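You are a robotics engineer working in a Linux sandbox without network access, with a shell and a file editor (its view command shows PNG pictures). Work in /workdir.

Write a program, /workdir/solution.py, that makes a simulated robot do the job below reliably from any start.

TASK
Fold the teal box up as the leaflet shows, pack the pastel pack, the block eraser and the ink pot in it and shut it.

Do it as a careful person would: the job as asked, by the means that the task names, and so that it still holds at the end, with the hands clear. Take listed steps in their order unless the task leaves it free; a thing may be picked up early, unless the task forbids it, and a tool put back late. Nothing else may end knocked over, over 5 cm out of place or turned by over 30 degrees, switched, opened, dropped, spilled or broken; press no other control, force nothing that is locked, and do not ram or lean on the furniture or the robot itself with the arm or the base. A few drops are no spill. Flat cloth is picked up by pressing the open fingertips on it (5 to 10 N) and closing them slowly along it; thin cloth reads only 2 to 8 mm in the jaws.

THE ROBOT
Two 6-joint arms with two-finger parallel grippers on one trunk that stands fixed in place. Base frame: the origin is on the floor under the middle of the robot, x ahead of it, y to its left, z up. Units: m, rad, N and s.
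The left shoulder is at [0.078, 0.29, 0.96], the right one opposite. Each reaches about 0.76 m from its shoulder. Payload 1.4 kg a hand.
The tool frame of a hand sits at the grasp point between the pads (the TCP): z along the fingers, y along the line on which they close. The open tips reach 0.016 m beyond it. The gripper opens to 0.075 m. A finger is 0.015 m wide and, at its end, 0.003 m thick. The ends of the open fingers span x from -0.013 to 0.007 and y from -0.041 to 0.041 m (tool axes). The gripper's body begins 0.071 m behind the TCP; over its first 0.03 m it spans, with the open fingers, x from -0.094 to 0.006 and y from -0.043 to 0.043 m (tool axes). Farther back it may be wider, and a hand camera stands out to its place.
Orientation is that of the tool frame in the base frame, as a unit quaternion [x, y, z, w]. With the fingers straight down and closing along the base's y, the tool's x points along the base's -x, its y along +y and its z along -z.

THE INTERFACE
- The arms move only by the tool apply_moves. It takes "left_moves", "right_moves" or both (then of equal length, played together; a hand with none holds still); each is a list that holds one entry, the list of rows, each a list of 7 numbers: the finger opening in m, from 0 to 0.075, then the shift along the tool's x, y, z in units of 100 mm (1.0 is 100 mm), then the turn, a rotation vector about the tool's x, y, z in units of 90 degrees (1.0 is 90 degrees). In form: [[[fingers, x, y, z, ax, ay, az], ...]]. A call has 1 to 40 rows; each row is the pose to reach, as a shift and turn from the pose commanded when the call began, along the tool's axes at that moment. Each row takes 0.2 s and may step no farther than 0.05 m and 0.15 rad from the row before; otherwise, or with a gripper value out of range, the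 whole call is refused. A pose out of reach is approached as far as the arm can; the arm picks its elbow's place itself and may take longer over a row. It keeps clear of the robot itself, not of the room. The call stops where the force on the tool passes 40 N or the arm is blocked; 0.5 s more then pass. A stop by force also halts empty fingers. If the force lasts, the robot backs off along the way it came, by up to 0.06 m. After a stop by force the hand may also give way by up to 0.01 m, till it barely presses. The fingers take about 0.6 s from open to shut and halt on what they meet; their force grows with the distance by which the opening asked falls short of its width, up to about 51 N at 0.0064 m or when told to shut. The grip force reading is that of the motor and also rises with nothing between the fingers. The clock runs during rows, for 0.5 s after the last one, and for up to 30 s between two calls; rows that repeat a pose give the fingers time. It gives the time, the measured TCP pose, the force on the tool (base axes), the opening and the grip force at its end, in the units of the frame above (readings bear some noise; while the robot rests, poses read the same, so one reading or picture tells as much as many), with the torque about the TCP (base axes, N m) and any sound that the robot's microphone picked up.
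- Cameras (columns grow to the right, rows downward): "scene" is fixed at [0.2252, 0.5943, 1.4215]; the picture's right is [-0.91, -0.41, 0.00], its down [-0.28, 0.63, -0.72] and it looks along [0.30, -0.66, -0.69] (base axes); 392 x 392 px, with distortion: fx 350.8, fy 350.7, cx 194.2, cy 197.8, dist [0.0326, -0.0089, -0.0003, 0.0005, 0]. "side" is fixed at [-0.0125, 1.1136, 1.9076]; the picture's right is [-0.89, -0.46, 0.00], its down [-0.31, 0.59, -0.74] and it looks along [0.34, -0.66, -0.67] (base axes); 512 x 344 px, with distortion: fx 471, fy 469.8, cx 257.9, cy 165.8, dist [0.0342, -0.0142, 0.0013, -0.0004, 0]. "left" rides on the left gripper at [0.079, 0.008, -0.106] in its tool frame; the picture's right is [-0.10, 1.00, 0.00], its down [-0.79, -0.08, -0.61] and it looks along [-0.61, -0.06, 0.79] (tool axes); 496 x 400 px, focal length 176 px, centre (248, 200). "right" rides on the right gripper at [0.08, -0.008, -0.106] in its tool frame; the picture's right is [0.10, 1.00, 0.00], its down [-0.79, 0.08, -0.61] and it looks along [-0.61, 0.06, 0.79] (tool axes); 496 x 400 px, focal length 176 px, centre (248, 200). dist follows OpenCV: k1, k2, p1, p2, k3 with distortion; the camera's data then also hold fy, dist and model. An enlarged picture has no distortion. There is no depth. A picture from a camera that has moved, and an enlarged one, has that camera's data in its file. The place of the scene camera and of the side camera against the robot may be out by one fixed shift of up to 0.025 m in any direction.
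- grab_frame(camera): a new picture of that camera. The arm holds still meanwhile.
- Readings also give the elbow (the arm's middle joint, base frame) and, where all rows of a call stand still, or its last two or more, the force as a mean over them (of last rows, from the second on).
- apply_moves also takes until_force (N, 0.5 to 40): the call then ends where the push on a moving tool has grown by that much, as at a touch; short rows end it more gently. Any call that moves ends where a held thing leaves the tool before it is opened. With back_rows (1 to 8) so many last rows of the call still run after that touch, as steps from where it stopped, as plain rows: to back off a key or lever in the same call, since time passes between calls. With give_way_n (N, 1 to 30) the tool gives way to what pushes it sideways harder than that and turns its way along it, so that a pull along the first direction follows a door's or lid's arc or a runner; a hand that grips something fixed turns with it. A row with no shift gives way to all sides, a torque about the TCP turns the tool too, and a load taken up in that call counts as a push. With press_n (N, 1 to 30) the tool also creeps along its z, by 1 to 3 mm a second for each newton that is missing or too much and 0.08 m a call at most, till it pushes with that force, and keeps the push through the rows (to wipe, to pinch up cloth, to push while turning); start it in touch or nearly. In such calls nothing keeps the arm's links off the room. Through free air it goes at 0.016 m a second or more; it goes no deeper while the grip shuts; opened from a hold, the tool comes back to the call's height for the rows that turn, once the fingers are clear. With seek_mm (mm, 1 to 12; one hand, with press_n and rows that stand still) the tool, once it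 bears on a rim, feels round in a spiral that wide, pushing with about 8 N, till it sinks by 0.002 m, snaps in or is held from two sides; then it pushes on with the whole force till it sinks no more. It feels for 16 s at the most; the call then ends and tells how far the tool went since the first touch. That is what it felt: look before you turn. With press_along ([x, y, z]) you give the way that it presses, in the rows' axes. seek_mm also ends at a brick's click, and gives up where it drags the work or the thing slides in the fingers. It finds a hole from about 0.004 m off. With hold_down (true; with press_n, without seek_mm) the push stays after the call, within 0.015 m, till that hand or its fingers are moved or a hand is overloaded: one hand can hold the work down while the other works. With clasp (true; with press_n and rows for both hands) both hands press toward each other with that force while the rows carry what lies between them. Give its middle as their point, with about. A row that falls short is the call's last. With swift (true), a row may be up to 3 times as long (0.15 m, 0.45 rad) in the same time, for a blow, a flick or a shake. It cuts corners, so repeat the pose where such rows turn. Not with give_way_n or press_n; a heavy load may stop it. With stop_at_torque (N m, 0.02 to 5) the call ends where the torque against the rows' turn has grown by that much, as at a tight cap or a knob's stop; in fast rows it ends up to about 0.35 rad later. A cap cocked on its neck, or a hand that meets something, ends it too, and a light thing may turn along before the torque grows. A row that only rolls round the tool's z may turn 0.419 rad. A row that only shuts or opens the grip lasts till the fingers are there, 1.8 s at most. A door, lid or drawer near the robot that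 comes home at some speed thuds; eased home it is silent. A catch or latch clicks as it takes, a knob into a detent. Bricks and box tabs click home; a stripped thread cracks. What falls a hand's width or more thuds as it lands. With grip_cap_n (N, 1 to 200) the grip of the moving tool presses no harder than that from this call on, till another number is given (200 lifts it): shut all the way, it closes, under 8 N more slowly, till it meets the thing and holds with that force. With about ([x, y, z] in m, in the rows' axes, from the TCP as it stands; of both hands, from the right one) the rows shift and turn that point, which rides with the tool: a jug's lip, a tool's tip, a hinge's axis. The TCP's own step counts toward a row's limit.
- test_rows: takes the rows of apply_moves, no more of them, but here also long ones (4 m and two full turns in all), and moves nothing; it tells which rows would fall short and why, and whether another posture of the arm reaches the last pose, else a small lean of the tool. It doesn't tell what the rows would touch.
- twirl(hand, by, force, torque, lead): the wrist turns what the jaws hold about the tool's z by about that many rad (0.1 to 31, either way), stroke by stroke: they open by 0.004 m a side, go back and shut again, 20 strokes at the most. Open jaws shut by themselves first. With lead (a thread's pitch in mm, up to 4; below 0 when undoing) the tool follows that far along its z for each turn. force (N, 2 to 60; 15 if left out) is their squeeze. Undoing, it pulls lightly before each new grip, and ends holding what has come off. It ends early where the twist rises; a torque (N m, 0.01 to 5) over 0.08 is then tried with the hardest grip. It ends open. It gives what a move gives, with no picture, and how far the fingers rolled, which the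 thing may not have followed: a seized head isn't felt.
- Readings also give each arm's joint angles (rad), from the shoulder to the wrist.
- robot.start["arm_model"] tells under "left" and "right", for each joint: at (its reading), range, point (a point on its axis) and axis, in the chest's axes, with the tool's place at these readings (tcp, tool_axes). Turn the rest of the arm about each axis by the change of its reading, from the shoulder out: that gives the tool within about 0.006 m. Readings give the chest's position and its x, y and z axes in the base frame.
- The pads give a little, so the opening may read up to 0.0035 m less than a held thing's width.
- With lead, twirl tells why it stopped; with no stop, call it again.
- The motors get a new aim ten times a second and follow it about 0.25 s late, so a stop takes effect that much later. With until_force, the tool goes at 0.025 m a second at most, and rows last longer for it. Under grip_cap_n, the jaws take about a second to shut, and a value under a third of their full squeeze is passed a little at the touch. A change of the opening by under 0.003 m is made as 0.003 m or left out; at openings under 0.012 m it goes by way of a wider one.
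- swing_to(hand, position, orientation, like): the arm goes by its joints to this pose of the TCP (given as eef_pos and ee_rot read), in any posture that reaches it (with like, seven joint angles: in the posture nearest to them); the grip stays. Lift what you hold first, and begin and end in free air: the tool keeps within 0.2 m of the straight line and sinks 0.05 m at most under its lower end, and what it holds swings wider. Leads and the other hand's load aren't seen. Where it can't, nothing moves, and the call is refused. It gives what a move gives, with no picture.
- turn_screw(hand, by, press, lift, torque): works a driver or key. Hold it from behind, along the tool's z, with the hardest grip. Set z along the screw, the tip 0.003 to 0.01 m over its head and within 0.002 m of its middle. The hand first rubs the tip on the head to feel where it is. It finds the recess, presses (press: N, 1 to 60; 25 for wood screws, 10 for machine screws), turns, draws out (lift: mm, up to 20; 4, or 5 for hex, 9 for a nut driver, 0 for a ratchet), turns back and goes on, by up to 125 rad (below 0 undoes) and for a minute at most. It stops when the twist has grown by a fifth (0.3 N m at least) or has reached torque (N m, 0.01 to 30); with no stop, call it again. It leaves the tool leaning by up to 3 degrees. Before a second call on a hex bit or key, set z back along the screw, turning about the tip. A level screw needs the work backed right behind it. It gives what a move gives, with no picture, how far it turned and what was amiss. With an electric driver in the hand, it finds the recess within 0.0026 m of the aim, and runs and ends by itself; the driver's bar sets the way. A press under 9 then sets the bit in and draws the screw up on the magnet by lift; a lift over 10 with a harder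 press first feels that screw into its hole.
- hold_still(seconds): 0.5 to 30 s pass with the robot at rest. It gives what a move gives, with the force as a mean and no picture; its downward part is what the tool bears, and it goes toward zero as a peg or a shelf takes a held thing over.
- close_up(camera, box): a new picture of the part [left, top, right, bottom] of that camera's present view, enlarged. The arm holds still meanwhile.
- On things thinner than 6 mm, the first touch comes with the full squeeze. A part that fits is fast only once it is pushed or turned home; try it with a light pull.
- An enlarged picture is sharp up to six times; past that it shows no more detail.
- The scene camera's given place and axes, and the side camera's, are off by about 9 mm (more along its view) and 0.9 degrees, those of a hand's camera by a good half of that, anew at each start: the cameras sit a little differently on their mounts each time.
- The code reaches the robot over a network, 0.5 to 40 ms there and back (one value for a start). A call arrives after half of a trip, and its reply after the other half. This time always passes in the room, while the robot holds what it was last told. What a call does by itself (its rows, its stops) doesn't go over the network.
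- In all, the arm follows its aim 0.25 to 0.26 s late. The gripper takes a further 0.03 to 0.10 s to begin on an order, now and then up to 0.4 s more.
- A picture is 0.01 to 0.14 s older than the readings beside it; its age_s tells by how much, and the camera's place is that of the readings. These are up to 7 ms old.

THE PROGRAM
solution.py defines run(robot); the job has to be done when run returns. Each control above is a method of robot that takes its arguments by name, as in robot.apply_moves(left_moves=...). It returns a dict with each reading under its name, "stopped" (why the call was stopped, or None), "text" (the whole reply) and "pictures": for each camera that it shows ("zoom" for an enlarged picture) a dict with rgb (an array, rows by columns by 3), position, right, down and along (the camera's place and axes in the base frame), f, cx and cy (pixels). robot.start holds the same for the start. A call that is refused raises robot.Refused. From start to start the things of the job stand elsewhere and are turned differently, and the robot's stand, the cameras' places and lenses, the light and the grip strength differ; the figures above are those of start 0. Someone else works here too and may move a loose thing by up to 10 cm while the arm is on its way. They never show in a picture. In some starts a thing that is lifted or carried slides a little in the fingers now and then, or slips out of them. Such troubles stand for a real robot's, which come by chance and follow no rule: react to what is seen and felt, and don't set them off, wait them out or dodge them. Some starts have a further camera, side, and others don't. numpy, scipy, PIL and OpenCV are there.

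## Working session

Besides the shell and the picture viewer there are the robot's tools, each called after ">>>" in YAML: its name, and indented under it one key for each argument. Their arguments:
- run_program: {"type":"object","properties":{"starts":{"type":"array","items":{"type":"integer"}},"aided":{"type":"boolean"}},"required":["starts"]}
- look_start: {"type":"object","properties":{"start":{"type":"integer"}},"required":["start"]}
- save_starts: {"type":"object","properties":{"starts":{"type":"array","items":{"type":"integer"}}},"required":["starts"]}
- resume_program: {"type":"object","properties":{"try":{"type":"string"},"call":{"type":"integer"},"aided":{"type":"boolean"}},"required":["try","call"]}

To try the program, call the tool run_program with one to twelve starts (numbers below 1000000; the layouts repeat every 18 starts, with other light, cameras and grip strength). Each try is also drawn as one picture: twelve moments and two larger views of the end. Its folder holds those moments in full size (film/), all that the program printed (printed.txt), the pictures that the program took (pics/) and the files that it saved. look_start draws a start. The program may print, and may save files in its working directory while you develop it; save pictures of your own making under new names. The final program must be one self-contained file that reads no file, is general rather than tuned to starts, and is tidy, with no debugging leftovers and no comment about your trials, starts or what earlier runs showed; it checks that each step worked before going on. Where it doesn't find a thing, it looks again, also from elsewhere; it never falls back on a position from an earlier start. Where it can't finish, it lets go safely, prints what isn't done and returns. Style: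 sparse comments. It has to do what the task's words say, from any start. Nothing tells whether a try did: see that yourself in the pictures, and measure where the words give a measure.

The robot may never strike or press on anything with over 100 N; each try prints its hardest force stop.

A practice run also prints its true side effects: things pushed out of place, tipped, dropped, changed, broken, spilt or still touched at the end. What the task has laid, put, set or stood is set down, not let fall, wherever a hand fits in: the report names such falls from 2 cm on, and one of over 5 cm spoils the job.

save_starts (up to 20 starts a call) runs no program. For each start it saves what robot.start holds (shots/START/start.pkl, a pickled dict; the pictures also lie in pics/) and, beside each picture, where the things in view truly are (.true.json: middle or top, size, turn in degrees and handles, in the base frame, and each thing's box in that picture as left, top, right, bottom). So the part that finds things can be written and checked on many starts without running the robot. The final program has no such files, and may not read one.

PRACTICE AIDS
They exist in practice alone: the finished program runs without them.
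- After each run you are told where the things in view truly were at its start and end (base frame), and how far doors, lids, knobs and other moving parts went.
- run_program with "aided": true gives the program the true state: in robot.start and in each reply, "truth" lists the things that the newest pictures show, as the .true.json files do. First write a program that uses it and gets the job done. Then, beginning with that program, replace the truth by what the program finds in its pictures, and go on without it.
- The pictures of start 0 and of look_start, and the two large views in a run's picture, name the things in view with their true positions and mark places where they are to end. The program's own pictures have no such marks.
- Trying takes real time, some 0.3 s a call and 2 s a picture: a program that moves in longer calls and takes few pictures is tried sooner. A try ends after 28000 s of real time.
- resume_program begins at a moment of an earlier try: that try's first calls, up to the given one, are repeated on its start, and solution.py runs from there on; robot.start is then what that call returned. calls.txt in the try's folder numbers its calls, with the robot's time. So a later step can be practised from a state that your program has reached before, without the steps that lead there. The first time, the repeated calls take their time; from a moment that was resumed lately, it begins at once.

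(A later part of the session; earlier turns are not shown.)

View /workdir/tmp/v108.png

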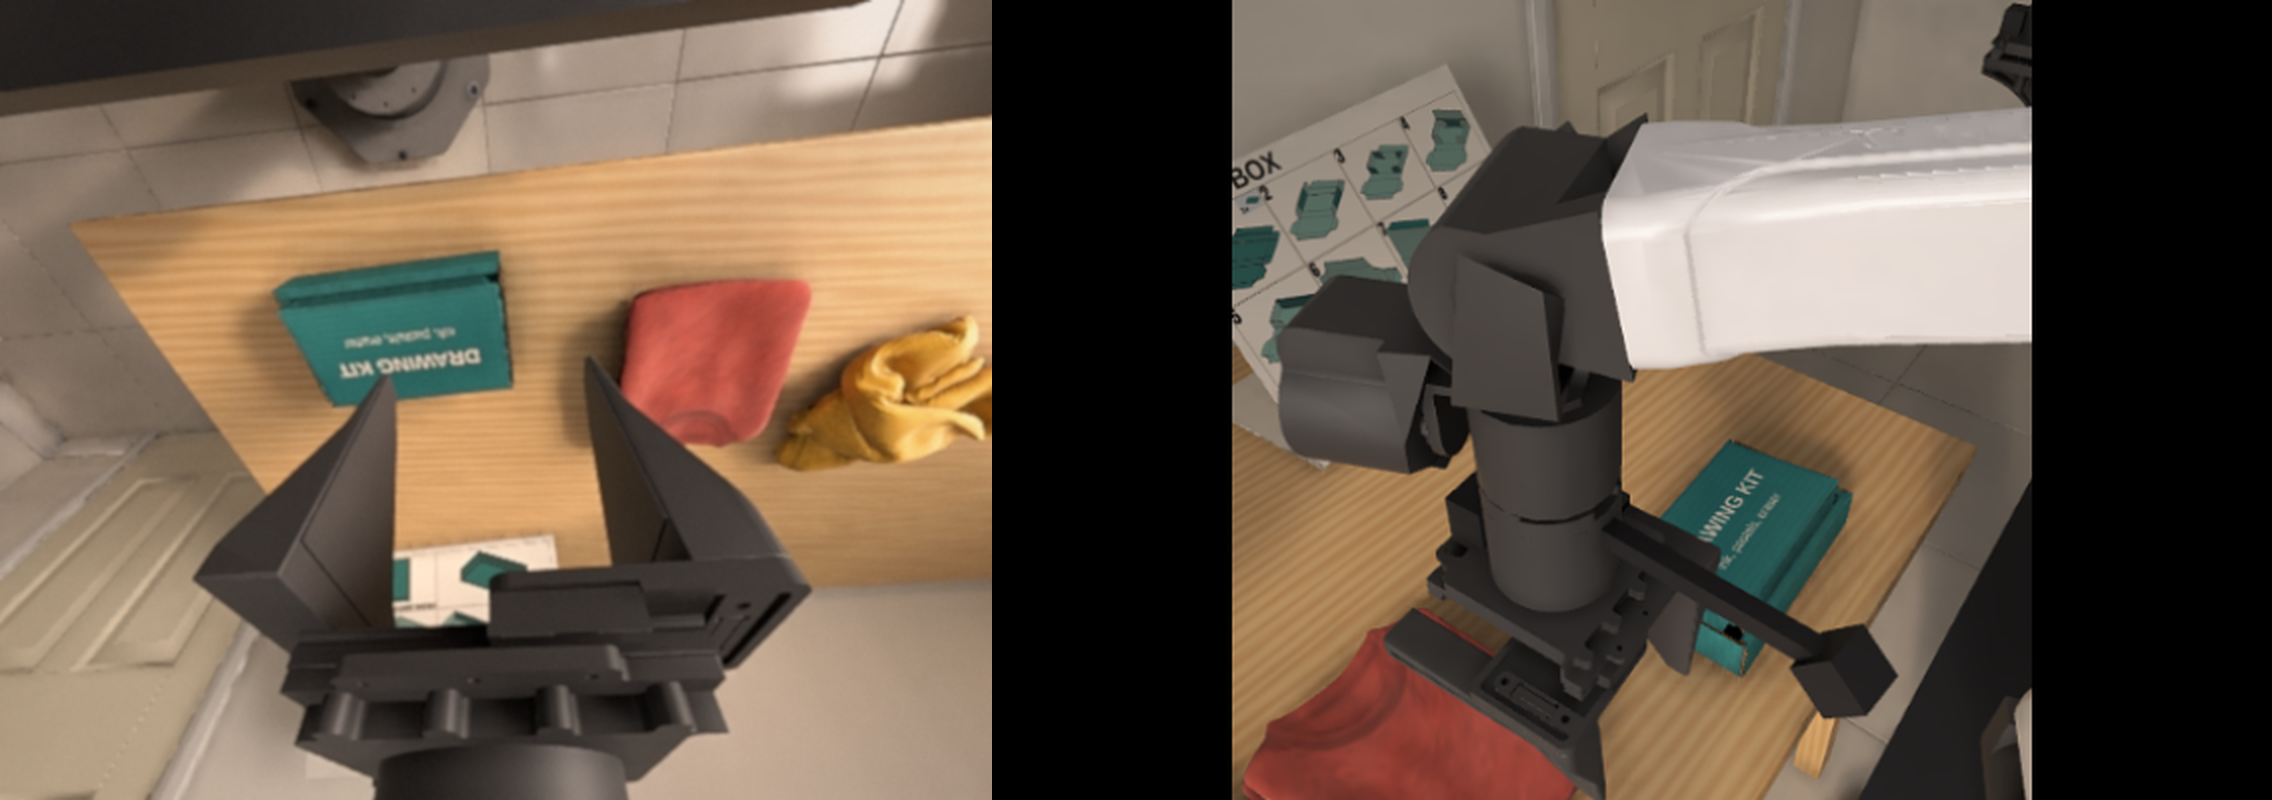

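```bash
cd /workdir && cat dev/lg.sh; cat src/h_dev.py; for d in runs/067_* runs/068_*; do echo "== $d"; grep -E "press|held|upright" $d/printed.txt | tail -3 | cut -c1-200; tail -4 $d/printed.txt | cut -c1-330; done
```

```text
#!/bin/bash
# lg.sh run start [from-mark] : terse log
f=/workdir/runs/$1_start$2/log.txt
if [ -n "$3" ]; then sed -n "/^MARK $3/,\$p" $f; else cat $f; fi | grep -v -E '^[0-9]+ look [lr] [0-9]+ (0\.[789][0-9]|1\.00) \| $' | grep -v -E '^(lift|0 spot)' | sed -E "s/ (top|inner) 89\([0-9]+\)//g" | grep -v -E "^[0-9]+ look [lr] [0-9]+ (0\.[789][0-9]|1\.00)( [LR]BE [0-9]+\([0-9]+\))* \| $" | cut -c1-${W:-190}
import pickle, time
whole = run
np.set_printoptions(precision=3, suppress=True, linewidth=200)
class D: n = 0; ang = {}; said = {}; things = {}; box = None; t = 0; keep = True; red = 0.55; verbose = False; drop = lambda *a: None; trial = lambda part: {'side': (10, 11), 'wing': (15, 12), 'flap': (0, 18)}[part]
def log(*a):
    with open('log.txt', 'a') as f: print(*a, file=f)
NAMES = {'front wall': 'front', 'wall top': 'top', 'inner wall': 'inner', 'back wall': 'back', 'lid flap': 'flap', 'left lid wing': 'left wing', 'right lid wing': 'right wing'}
def short(k): return ''.join(w[0] for w in k.split()).upper() if ' ' in k else k
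def ints(x): return ','.join('%d' % round(v) for v in x)
def mm(x): return ints(np.array(x) * 1e3)
KNOWN = ('t:', 'left_', 'right_', 'chest', 'left joints', 'right joints', 'truth', 'stops so')
def note(cell, control, r):
    D.n += control != 'start'; D.t = r.get('t', D.t)
    for t in r.get('truth', []):
        n = t['name']; D.things[n] = t
        if n == 'folded red t-shirt' and t['centre'][2] > 0.762: D.things['shirt'] = t
        if n == 'teal box': D.box = t
        elif 'now' in t: D.ang[NAMES.get(n[9:], n[9:])] = t['now']
    if control in ('apply_moves', 'hold_still', 'swing_to'):
        for l in r['text'].split('\n'):
            if l.strip() and not l.startswith(KNOWN): log('   >>', D.n, l[:220])
def changes():
    out = []
    if D.box:
        b = (*D.box['centre'][:2], wrap(D.box['yaw'] + 90), D.box['tilt'])
        o = D.said.get('box')
        if o is None or (abs(np.subtract(b, o)) > [0.0015, 0.0015, 0.5, 0.5]).any(): out.append('box %.3f %.3f %.0f t%.0f' % b); D.said['box'] = b
    for k in 'shirt', 'pastel pack', 'block eraser', 'ink pot':
        if k in D.things:
            b = (*D.things[k]['centre'][:2], D.things[k]['yaw']); o = D.said.get(k)
            if o is None or (abs(np.subtract(b, o)) > [0.004, 0.004, 3]).any():
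                D.said[k] = b
                if o is not None and (k == 'shirt' or D.ang.get('flap', 0) < 30): out.append('MOVED %s %s,%d' % (k.split()[-1], mm(np.subtract(b, o)[:2]), b[2] - o[2]))
    for k, a in D.ang.items():
        if abs(a - D.said.get(k, 0)) > 1: out.append('%s %.0f' % (short(k), a)); D.said[k] = a
    return ' '.join(out)
def say(tag, *hands):
    log(D.n, tag, ' '.join('%s@%s e%s f%s g%.0f' % (h.name[0], mm(h.at), mm(h.at - h.goal[0]), ints(h.feel()), h.opening * 1e3) for h in hands), '|', changes())
def seen(cell, hand, view):
    if D.keep: pickle.dump(dict(state=snapshot(cell), hand=hand.side, rgb=view.rgb, f=view.focal, c=view.centre, truth=dict(D.ang)), open('look_%03d.pkl' % D.n, 'wb'))
def overlay(cell, hand, view, fit, k=2):
    im = cv2.resize(view.rgb[..., ::-1].copy(), None, fx=k, fy=k, interpolation=cv2.INTER_CUBIC)
    _, _, P, W = cell.blank.outline(cell.camera(hand, fit['x']), fit['angles'], view.focal); u, n, off, usable, found = view.edges(P, W, 3)
    for p, a, b, o in zip(u, usable, found, off):
        if abs(p).max() < 2000: cv2.circle(im, tuple(np.round(((p + 0.5) * k - 0.5) * 16).astype(int).tolist()), 20, (0, 255, 255) if b and abs(o) < 1.5 else (0, 0, 255) if a else (255, 0, 255), -1, cv2.LINE_AA, 4)
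    return im
def report(cell, hand, view, fit, *more):
    cv2.imwrite('fit_%03d.jpg' % D.n, overlay(cell, hand, view, fit))
    bad = ['%s %.0f(%.0f)' % (short(k), a, D.ang.get(k, np.nan)) for k, a in fit['angles'].items() if not abs(a - D.ang.get(k, -99)) < 2.5]
    log(D.n, 'look', hand.name[0], fit['hits'], '%.2f' % fit['share'], *bad, *more, '|', changes())
def truly(thing):
    t = D.things.get(thing.name)
    if not t or not D.box: return None
    a = D.box['yaw'] + 90
    return np.r_[(turn(UP, -a) @ (np.array(t['centre']) - D.box['centre']))[:2], t['yaw'] - a, t['centre'][2] - 0.74, t.get('tilt', 0)]
def spotted(cell, hand, view, thing, match, pose):
    out = ''
    if pose is not None:
        T = np.linalg.inv(cell.mapped()) @ pose; t = truly(thing)
        T[:3, 3] = apply(T, thing.corners.mean(0)); out = mm(T[:2, 3]) + ',%.0f' % bearing(*T[:2, 0]) + (' z%.0f tilt %.0f' % (1e3 * T[2, 3], np.degrees(np.arccos(T[2, 2]))) if thing.upset else '')
        if t is not None: out += ' err %s,%.0f' % (mm(T[:2, 3] - t[:2]), wrap(bearing(*T[:2, 0]) - t[2], 90 if thing.name == 'ink pot' else 180)) + (' TILT %.0f z%.0f' % (t[4], 1e3 * t[3]) if t[4] > 3 or thing.upset else '')
    if D.keep: pickle.dump(dict(state=snapshot(cell), hand=hand.side, rgb=view.rgb, f=view.focal, c=view.centre, truth=truly(thing), name=thing.name), open('spot_%03d%s.pkl' % (D.n, '_' + thing.name[0] if thing.upset else ''), 'wb'))
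    log(D.n, 'spot', hand.name[0], thing.name.split()[1], '%.2f' % match, out)
def snapshot(cell):
    return dict(cell={k: v for k, v in vars(cell).items() if k not in ('robot', 'hands', 'blank', 'things')}, things=[(t.pose, t.packed, t.stowed, t.upset) for t in cell.things], hands={s: {k: v for k, v in vars(h).items() if k != 'cell'} | {'chain': vars(h.chain)} for s, h in cell.hands.items()}, D=dict(n=D.n, ang=D.ang))
def mark(cell, tag):
    pickle.dump(snapshot(cell), open('state_%s.pkl' % tag, 'wb')); log('MARK', tag, D.n, 't%.0f' % D.t, {short(k): round(v) for k, v in D.ang.items() if abs(v) > 1})
def restore(cls, robot, d):
    cell = cls(type('R', (), dict(start=pickle.load(open('/workdir/shots/0/start.pkl', 'rb'))))); vars(cell).update(d['cell']); cell.robot, cell.hands = robot, {}
    for t, p in zip(cell.things, d.get('things', [])): t.pose, t.packed, t.stowed, t.upset = (*p, False, False)[:4]
    for s, v in d['hands'].items():
        h = cell.hands[s] = Hand.__new__(Hand); vars(h).update(v); h.cell = cell; h.chain = Chain.__new__(Chain); vars(h.chain).update(v['chain'])
    for h in cell.hands.values(): h.looked_from = np.resize(np.r_[h.looked_from, ZERO], 9)
    if len(cell.state) == 28 and hasattr(cell, 'edge'): w = np.r_[0:28, 0:4]; cell.state, cell.doubt, cell.first_place = cell.state[w], cell.doubt[np.ix_(w, w)], cell.box()
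    D.n = d['D']['n']; D.ang = dict(d['D']['ang'])
    return cell
def load(cls, robot, *paths):
    ds = [pickle.load(open('/workdir/runs/' + p, 'rb')) for p in paths]
    ds = [d.get('state', d) for d in ds]
    d = min(ds, key=lambda d: norm(d['hands'][1]['tool'][:3, 3] - robot.start['left_eef_pos']) + norm(d['hands'][-1]['tool'][:3, 3] - robot.start['right_eef_pos']))
    cell = restore(cls, robot, d); note(cell, 'start', robot.start); return cell
def guarded(main):
    def run(robot):
        try: main(robot)
        except Trouble as e: log('TROUBLE', e, D.n, changes())
        except Exception:
            import traceback; log(traceback.format_exc()[-900:])
    return run
def feel(self):
    J = self.place(self.q, self.opening)[2]
    return np.linalg.lstsq((J[:3] / STIFFNESS / JOLT).T, (self.told - self.q - self.way * FRICTION) / JOLT, rcond=None)[0]
Hand.feel = feel
== runs/067_start53
The box is folded, packed and shut.
== runs/067_start54
The box is folded, packed and shut.
== runs/067_start55
The box is folded, packed and shut.
== runs/067_start56
Setback while trying to fold up the right side: a move was cut short.
The box is folded, packed and shut.
== runs/067_start57
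The box is folded, packed and shut.
== runs/067_start58
Setback while trying to shut the lid: the box was not found.
Setback while trying to shut the lid: the box was not found.
Setback while trying to shut the lid: the box was not found.
Stopped: could not shut the lid. Not done: shut the lid.
== runs/067_start59
The box is folded, packed and shut.
== runs/067_start60
The box is folded, packed and shut.
== runs/067_start61
The box is folded, packed and shut.
== runs/067_start62
The box is folded, packed and shut.
== runs/067_start63
Setback while trying to shut the lid: the box was not found.
Setback while trying to shut the lid: the box was not found.
Setback while trying to shut the lid: the box was not found.
Stopped: could not shut the lid. Not done: shut the lid.
== runs/067_start64
Setback while trying to fold up the right side: a move was cut short.
The box is folded, packed and shut.
== runs/068_start65
The box is folded, packed and shut.
== runs/068_start66
Setback while trying to fold in the left front ear: a move was cut short.
Setback while trying to roll in the front wall: a move was cut short.
Setback while trying to roll in the front wall: a move was cut short.
The box is folded, packed and shut.
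== runs/068_start67
Setback while trying to fold up the right side: a move was cut short.
Setback while trying to fold up the right side: a move was cut short.
The box is folded, packed and shut.
== runs/068_start68
Setback while trying to fold up the right side: a move was cut short.
The box is folded, packed and shut.
== runs/068_start69
The box is folded, packed and shut.
== runs/068_start70
Setback while trying to pack the things: the right hand does not reach.
Stopped: could not pack the things. Not done: pack the things, shut the lid.
== runs/068_start73
The box is folded, packed and shut.
== runs/068_start76
Setback while trying to shut the lid: the box was not found.
Setback while trying to shut the lid: the box was not found.
Setback while trying to shut the lid: the box was not found.
Stopped: could not shut the lid. Not done: shut the lid.
== runs/068_start77
The box is folded, packed and shut.
== runs/068_start78
Setback while trying to pack the things: the right hand does not reach.
The box is folded, packed and shut.
== runs/068_start81
The box is folded, packed and shut.
== runs/068_start94
The box is folded, packed and shut.
```

```bash
cd /workdir && cat src/d_cell.py; cat src/f_run.py; cat dev/m1.py dev/x9.py
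```

```text
# ---------------------------------------------------------------- the work cell

LASTING = np.radians(vec(1.5, 2.5, 2.5, 3, 3, 3))
LOCAL = np.radians(vec(0.3, 0.5, 0.6, 1, 0.8, 0.8))
MAP_CORNER, MAP_STEP, MAP_SIZE = vec(0.1, -0.45), 0.005, (160, 210)


class Cell:
    """Both arms and the box, with a running estimate of the box's place and of the arms' reading errors."""

    def __init__(self, robot):
        self.robot, self.blank = robot, Blank()
        self.angles, self.leeway, self.unsure, self.deepest = {}, {}, {}, {}
        self.clicks = self.setbacks = self.attempt = 0
        # State: box x, y, z, yaw; each arm's lasting and local joint errors; later the box's first place.
        self.state = np.r_[0.4, 0.1, 0.74, 0, np.zeros(24)]
        self.doubt = np.diag(np.r_[0.05, 0.05, 0.005, 0.1, LASTING, LOCAL, LASTING, LOCAL] ** 2)
        self.hands = {s: Hand(self, name.strip(), robot.start) for s, name in SIDES.items()}
        self.things = [Thing('pastel pack', (0.045, 0.075, 0.017), 'yellow', (0.005, -0.049)),
                       Thing('block eraser', (0.028, 0.05, 0.016), 'pink', (0.005, 0.003)),
                       Thing('ink pot', (0.032, 0.032, 0.031), 'red', (0, 0.056), cap=(0.0105, 0.0185))]

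    def call(self, control, **arguments):
        try:
            reply = getattr(self.robot, control)(**arguments)
        except self.robot.Refused as refusal:
            self.halt(str(refusal))
        for hand in self.hands.values():
            if hand.name + '_eef_pos' in reply:
                hand.read(reply)
        self.clicks += ''.join(re.findall('heard:.*', reply['text'])).count('click')
        note(self, control, reply)  #D
        return reply

    def halt(self, why):
        for hand in self.hands.values():
            hand.resume()
            hand.adrift = True
        raise Trouble(why)

    def box(self, state=None):
        state = self.state if state is None else state
        return frame(turn(UP, np.degrees(state[3])), state[:3])

    def mapped(self, state=None):
        """From the box's frame to the map's, which is tied to where the box first lay."""
        return self.first_place @ np.linalg.inv(self.box(self.state[28:])) @ self.box(state)

    def errors(self, hand):
        """Where in the state a hand's lasting and local errors are."""
        return np.arange(12).reshape(2, 6) + (4 if hand.side > 0 else 16)

    def offset(self, hand):
        return self.state[self.errors(hand)].sum(0)

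    def unsettle(self, distance, degrees):
        """The box may have moved by about this much."""
        self.doubt[[0, 1, 3], [0, 1, 3]] += vec(distance, distance, np.radians(degrees)) ** 2

    def anchor(self, hand, q):
        """Swings a hand to these joint angles, which also makes the commanded pose known."""
        p, R, _ = hand.chain.forward(q)
        self.call('swing_to', hand=hand.name, position=p.tolist(),
                  orientation=Rotation.from_matrix(R).as_quat().tolist(), like=np.insert(q, 2, 0).tolist())
        hand.resume()
        hand.sent, hand.told, hand.adrift = frame(R, p), q, False

    def height(self):
        return max(self.blank.cloud(self.angles)[:, 2].max(), 0.06)

    def play(self, ways, **options):
        """Leads the hands through their stops, together."""
        before = {hand: dict(vars(hand)) for hand in ways}
        commands = {hand: [] for hand in ways}
        try:
            for stops in itertools.zip_longest(*ways.values(), fillvalue={}):
                count = max(hand.rows_for(stop) for hand, stop in zip(ways, stops))
                for hand, stop in zip(ways, stops):
                    commands[hand] += hand.expand(stop, count)
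        except Trouble:
            for hand in ways:
                vars(hand).update(before[hand])
            raise
        while any(commands.values()):
            splits = np.max([hand.strides(c) for hand, c in commands.items()], 0)
            for hand, c in commands.items():
                commands[hand] = [np.r_[(a + (b - a) * (i + 1) / n)[:6], b[6]]
                                  for a, b, n in zip([np.r_[hand.told, 0]] + c, c, splits) for i in range(n)]
            moves = {hand.name + '_moves': hand.rows(c[:40]) for hand, c in commands.items()}
            reply, options = self.call('apply_moves', **moves, **options), {}
            slip = re.search(r'stopped in row (\d+).*held thing left', reply['text'])
            commands = {hand: c[int(slip[1]) - 1 if slip else 40:] for hand, c in commands.items()}
            if slip:
                # Card that plays between loose fingers stops the call, and both arms then lose their lead.
                count = max(map(len, commands.values()))
                for hand in self.hands.values():
                    hand.sent, hand.told, hand.adrift = hand.tool, hand.q, True
                    commands.setdefault(hand, [hand.command(hand.gap, hand.bias, hand.push)] * count)
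            elif reply['stopped'] or 'out of reach' in reply['text']:
                self.halt('a move was cut short')

    def picture(self, camera):
        return View(self.call('grab_frame', camera=camera)['pictures'][camera])

    def camera(self, hand, x=None):
        """From the box's frame to the hand camera's; x holds a box place and joint errors."""
        x = np.r_[self.state[:4], self.offset(hand)] if x is None else x
        p, R, _ = hand.chain.forward(hand.q + x[4:10])
        return np.linalg.inv(frame(R, p) @ hand.mount) @ self.box(x)

    def calibrate(self, hand):
        """Shifts the camera's mount so that the open fingertips lie where they show, against several backgrounds."""
        tips, views = np.array([[0.006, s * 0.0396, TIP] for s in SIDES]), []
        for x, y in (0.3, 0.16), (0.36, 0.1), (0.3, 0.05), (0.38, 0.03), (0.33, 0):
            self.anchor(hand, hand.overhead(x, hand.side * y))
            views.append(self.picture(hand.name))
        self.anchor(hand, hand.parked())

        def shown(shift):
            return views[0].pixel(apply(np.linalg.inv(hand.mount), tips - shift)).ravel()

        def sighted(guess):
            found = (view.fingertip(guess) for view in views)
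            return np.median([tip for tip in found if tip is not None] or [guess], 0)

        goal, shift = np.ravel([sighted(guess) for guess in shown(ZERO).reshape(2, 2)]), ZERO
        log('tips', *(' '.join('-' if t is None else '%.1f,%.1f' % tuple(t - g) for t in (v.fingertip(g) for v in views)) + ' |' for g in shown(ZERO).reshape(2, 2)))  #D
        for _ in range(3):
            J = np.array([shown(shift + d) - shown(shift) for d in np.eye(3) * 1e-4]).T / 1e-4
            shift = shift + np.linalg.lstsq(J, goal - shown(shift), rcond=None)[0]
        hand.mount = frame(np.eye(3), shift) @ hand.mount

    def match(self, hand, view, x, doubt, angles, free, reaches, hidden=()):
        """Fits box place, joint errors (x) and the free hinges (name: doubt) to the edges in a view."""
        start = np.r_[self.state[:4], self.offset(hand), [angles.get(k, 0) for k in free]]
        x, skip = np.r_[x, start[10:]], self.blank.branch(hidden)
        prior = np.diag(np.r_[np.zeros(10), [d ** -2.0 for d in free.values()]])
        prior[:10, :10] = np.linalg.inv(doubt)
        probes = np.diag(np.r_[np.full(10, 1e-5), np.full(len(free), 1e-2)])

        def model(x):
            return self.camera(hand, x), {**angles, **dict(zip(free, x[10:]))}

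        def misses(x):
            T, folds = model(x)
            P = np.einsum('nij,nj->ni', (T @ self.blank.stack(folds))[owner, :3], local)
            return ((view.pixel(P) - goal) * way).sum(1)

        for reach in reaches:
            owner, local, P, across = self.blank.outline(*model(x), view.focal)
            at, way, off, usable, found = view.edges(P, across, reach)
            usable, found = usable & ~skip[owner], found & ~skip[owner]
            owner, local, way = owner[found], np.c_[local[found], np.ones(found.sum())], way[found]
            goal, blur = at[found] + off[found, None] * way, max(0.7, reach / 4)
            for _ in range(3):
                miss = misses(x)
                J = np.array([(misses(x + d) - miss) / d.sum() for d in probes]).T
                weight = 0.3 / (blur * (1 + (miss / blur) ** 2)) ** 2
                information = J.T @ (J * weight[:, None]) + prior
                x = x - np.linalg.solve(information, J.T @ (weight * miss) + prior @ (x - start))
        hits = int((abs(misses(x)) < 1.5).sum())
        return dict(x=x[:10], angles=model(x)[1], doubt=np.linalg.inv(information), free=list(free), hits=hits,
                    share=hits / max(usable.sum(), 1))

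    def agreement(self, hand, view, x, angles):
        _, _, P, across = self.blank.outline(self.camera(hand, x), angles, view.focal)
        _, _, off, usable, found = view.edges(P, across, 3)
        return (found * np.exp(-(off / 2) ** 2) - 0.35 * usable).sum()

    def fit(self, hand, view, wide=False):
        """The best reading of a view, with the unsure hinges anywhere between their bounds."""
        lasting, local = self.errors(hand)
        posture = np.r_[hand.q * [1, 1, 1, 1, 1, 0.5], hand.push / 15]
        kept = np.exp(-0.02 - norm(posture - hand.looked_from) / 0.8)
        self.state[local] *= kept
        self.doubt[local] *= kept
        self.doubt[:, local] *= kept
        self.doubt[local, local] += (1 - kept ** 2) * LOCAL ** 2
        hand.looked_from = posture
        pick = np.eye(len(self.state))[np.r_[0:4, lasting]]
        pick[range(4, 10), local] = 1
        doubt, ranges = pick @ self.doubt @ pick.T, self.unsure
        angles = {**self.angles, **{k: np.clip(self.angles.get(k, 0), *r) for k, r in ranges.items()}}
        folded = {k: d for k, d in self.leeway.items() if k not in ranges}
        best = self.match(hand, view, pick @ self.state, doubt, angles, folded, (12, 8, 5, 3), ranges)
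        step, yaws = (0.025, (0, 0.12, -0.12, 0.25, -0.25)) if wide else (0.01, (0,))
        for yaw, way in itertools.product(yaws, (ZERO, U, -U, V, -V)):
            if best['share'] > 0.85 and best['hits'] > 100:
                break
            x = pick @ self.state + np.r_[step * way, yaw, np.zeros(6)]
            other = self.match(hand, view, x, doubt, angles, folded, (24, 14, 8, 5, 3), ranges)
            best = max(best, other, key=lambda f: f['hits'])
        pairs = [(self.blank.parent[k], k) for k in ranges if self.blank.parent[k] in ranges and len(ranges) < 4]
        for names in pairs + [(k,) for k in ranges] * min(len(ranges), 2):
            scans = (np.linspace(*ranges[k], int(np.ptp(ranges[k]) / (1 + 2 * len(names))) + 2) for k in names)
            options = ({**best['angles'], **dict(zip(names, a))} for a in itertools.product(*scans))
            best['angles'] = max(options, key=lambda a: (
                self.agreement(hand, view, best['x'], a) - 0.04 * sum(abs(a[k] - angles[k]) for k in names)))
        if ranges:
            best = self.match(hand, view, best['x'], doubt, best['angles'],
                              {**folded, **dict.fromkeys(ranges, 8)}, (5, 3, 3))
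        return dict(best, pick=pick, before=doubt)

    def accept(self, fit):
        pick, before = fit['pick'], fit['before']
        gain = self.doubt @ pick.T @ np.linalg.inv(before)
        self.state = self.state + gain @ (fit['x'] - pick @ self.state)
        self.doubt = self.doubt - gain @ (before - fit['doubt'][:10, :10]) @ gain.T
        self.doubt = (self.doubt + self.doubt.T) / 2
        self.angles, self.unsure = fit['angles'], {}
        self.leeway.update(zip(fit['free'], np.hypot(np.diag(fit['doubt'])[10:] ** 0.5, 1.5).clip(2, 8)))

    def expect(self, name, angle, low, high):
        """A hinge is about to move; the next look reads it anew."""
        self.angles[name], self.unsure[name] = angle, (low, high)

    def look(self, hand):
        view = self.picture(hand.name)
        seen(self, hand, view)  #D
        fit = self.fit(hand, view)
        if fit['share'] < 0.7:
            doubt = self.doubt.copy()
            self.unsettle(0.03, 10)
            moved = self.fit(hand, view, wide=True)
            fit, self.doubt = (moved, self.doubt) if moved['hits'] > 1.15 * fit['hits'] else (fit, doubt)
        report(self, hand, view, fit)  #D
        if fit['hits'] < 40 or fit['share'] < 0.52:
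            raise Trouble('the box is not seen where it should be')
        self.accept(fit)

    def peek(self, hand, held=None):
        """A look that counts only if it shows the box well; some hinges may be held at other angles meanwhile."""
        view, before = self.picture(hand.name), (self.angles, self.unsure)
        if held:
            self.angles, self.unsure = {**self.angles, **held}, {}
        seen(self, hand, view)  #D
        fit = self.fit(hand, view)
        report(self, hand, view, fit)  #D
        if fit['hits'] > 60 and fit['share'] > 0.66:
            self.accept(fit)
        if held:
            self.angles, self.unsure = before
        return view, fit['share']

    def search(self, hand, view):
        """Seeks the box all over the table."""
        T = self.camera(hand) @ np.linalg.inv(self.box())
        votes = np.pad(np.where(view.teal > 0.3, 1, -1) * ~view.blocked, 1)
        places = lattice(np.arange(0.2, 0.65, 0.015), np.arange(-0.2, 0.4, 0.015), [self.state[2]])
        points, guesses = self.blank.surface(self.angles), []
        for yaw in range(-180, 180, 6):
            at = view.pixel(apply(T, places)[:, None] + points @ (T[:3, :3] @ turn(UP, yaw)).T)
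            col, row = np.clip(at + 1.5, 0, np.array(votes.shape[::-1]) - 1).astype(int).T
            score = votes[row, col].sum(0)
            guesses.append((score.max(), *places[score.argmax(), :2], yaw))
        best, fits, before = max(guesses), [], self.state[:4].copy()
        reverse = max(g for g in guesses if abs(wrap(g[3] - best[3])) > 120)
        self.unsettle(0.05, 8)
        for x, y, yaw in (*before[:2], np.degrees(before[3])), best[1:], reverse[1:]:
            self.state[[0, 1, 3]] = x, y, np.radians(yaw)
            fits.append((self.fit(hand, view), self.state[:4].copy()))
        # The folded tray looks much the same from either end.
        odds = 0.15 * (self.angles.get('front', 0) > 60)
        fit, place = max(fits, key=lambda f: f[0]['hits'] * (1 + odds * np.cos(f[1][3] - before[3])))
        good = fit['hits'] > 90 and fit['share'] > 0.65
        self.state[:4] = place if good else before
        if good:
            self.accept(fit)
        report(self, hand, view, fit)  #D
        return good

    def spot(self, hand, view, thing, least=0.45):
        """Whether a view shows the thing; its pose is noted then, in the box's frame once it lies within."""
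        if thing.packed and thing.screened(np.linalg.inv(self.camera(hand))[:3, 3]):
            return True
        T, level = self.camera(hand) @ np.linalg.inv(self.mapped()), self.mapped()[2, 3]
        match, pose = thing.seek(view, T, level)
        if match and thing.upset and pose[2, 2] > 0.95:
            under = [other.size[2] for other in self.things if other is not thing and other.packed and other.tumbles
                     and other.gap(self.mapped() @ other.pose, thing.top(pose)).min() < -0.005]
            match, pose = thing.seek(view, T, level + max(under)) if under else (match, pose)
        spotted(self, hand, view, thing, match, pose)  #D
        if match < least or match < least + 0.25 and self.clearance(pose[None, :3, 3])[0] < 0:
            return False
        held = np.linalg.inv(self.mapped()) @ pose
        thing.packed = (abs(apply(held, thing.corners)) < (0.066, 0.104, 1)).all()
        thing.pose, thing.stowed = held if thing.packed else pose, thing.packed and thing.fits(held, 0.006)
        return True

    def lies(self, thing):
        """Its pose in the box's frame."""
        return thing.pose if thing.packed else np.linalg.inv(self.mapped()) @ thing.pose

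    def chart(self, views):
        """Maps the table's front edge and each place's distance from the big things round the flat blank."""
        twin = np.r_[0:28, 0:4]
        self.state, self.doubt, self.first_place = self.state[twin], self.doubt[np.ix_(twin, twin)], self.box()
        places = lattice(*map(range, MAP_SIZE), [0]) * MAP_STEP + np.r_[MAP_CORNER, self.state[2]]
        places, wood = apply(np.linalg.inv(self.box()), places).reshape(*MAP_SIZE, 3), 0
        for hand, view in views.items():
            at = view.pixel(apply(self.camera(hand), places)).astype('f4')
            wood = wood | cv2.remap(view.colour['wood'].astype('u1'), at, None, cv2.INTER_NEAREST)
        wood = cv2.morphologyEx(wood, cv2.MORPH_OPEN, np.ones((3, 3)))
        card = np.any([inside(places[..., :2], polygon) for polygon in self.blank.polygon.values()], 0)
        free = wood | cv2.dilate(card.astype('u1'), np.ones((5, 5)))
        lane = abs(np.arange(MAP_SIZE[1]) * MAP_STEP + MAP_CORNER[1] - 0.11) < 0.25
        starts = wood.argmax(0)[lane & wood.any(0) & (wood.argmax(0) == free.argmax(0))]
        row = int(np.mean(np.percentile(starts, (15, 70)))) if len(starts) else 30
        free[:row + 5] = 1
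        taken = cv2.morphologyEx(1 - free, cv2.MORPH_OPEN, np.ones((13, 13)))
        self.distance = np.subtract(*(cv2.distanceTransform(a, cv2.DIST_L2, 5) for a in (1 - taken, taken))) * MAP_STEP
        # Seen from before it, the table's front face passes for a strip of its top.
        edge, eye = MAP_CORNER[0] + row * MAP_STEP, (self.box() @ np.linalg.inv(self.camera(hand)))[0, 3]
        self.edge = edge + 0.005 + 0.2 * max(0, edge - eye)

    def clearance(self, points):
        return map_coordinates(self.distance, ((points[..., :2] - MAP_CORNER) / MAP_STEP).T, order=1).T

    def room(self, points, tall=0, but=None):
        """How far each of these places on the map is from other things; from the big ones by tall less."""
        room = self.clearance(points) - tall
        for thing in self.things:
            if thing.pose is not None and not thing.packed and thing is not but:
                room = np.minimum(room, thing.gap(thing.pose, points))
        return room


def run(robot):
    job, steps = Job(robot), []
    try:
        job.begin()
        steps = list(job.steps())
        while steps:
            job.achieve(*steps[0])
            mark(job, '%02d' % (16 - len(steps)))  #D
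            steps.pop(0)
        print('The box is folded, packed and shut.')
    except (Trouble, ValueError) as trouble:
        left = ', '.join(dict.fromkeys(step[0] for step in steps))
        print(f'Stopped: {trouble}. Not done: {left or "all of the job"}.')
    finally:
        for _ in range(3):
            with suppress(Trouble):
                job.let_go()
def main(robot):
    try: whole(robot)
    finally:
        r = robot.hold_still(seconds=3); note(None, 'hold_still', r); log('MARK end', D.n, 't%.0f' % D.t, {short(k): round(v) for k, v in D.ang.items() if abs(v) > 1})
STATES = ['055_start0/state_12.pkl', '055_start7/state_12.pkl', '055_start15/state_12.pkl', '055_start8/state_01.pkl']
def main(robot):
    j = load(Job, robot, *STATES)
    reversed_ = j.ahead < 0
    for i, (what, done, step) in enumerate(j.steps()):
        if 'pack' in what: continue
        j.achieve(what, done, step, tries=2 if 'shut' not in what else 1)
        mark(j, '%02d' % i)
        if reversed_ and 'turn' in what: return
    j.let_go()
    j.call('hold_still', seconds=20)
    mark(j, 'end')
```

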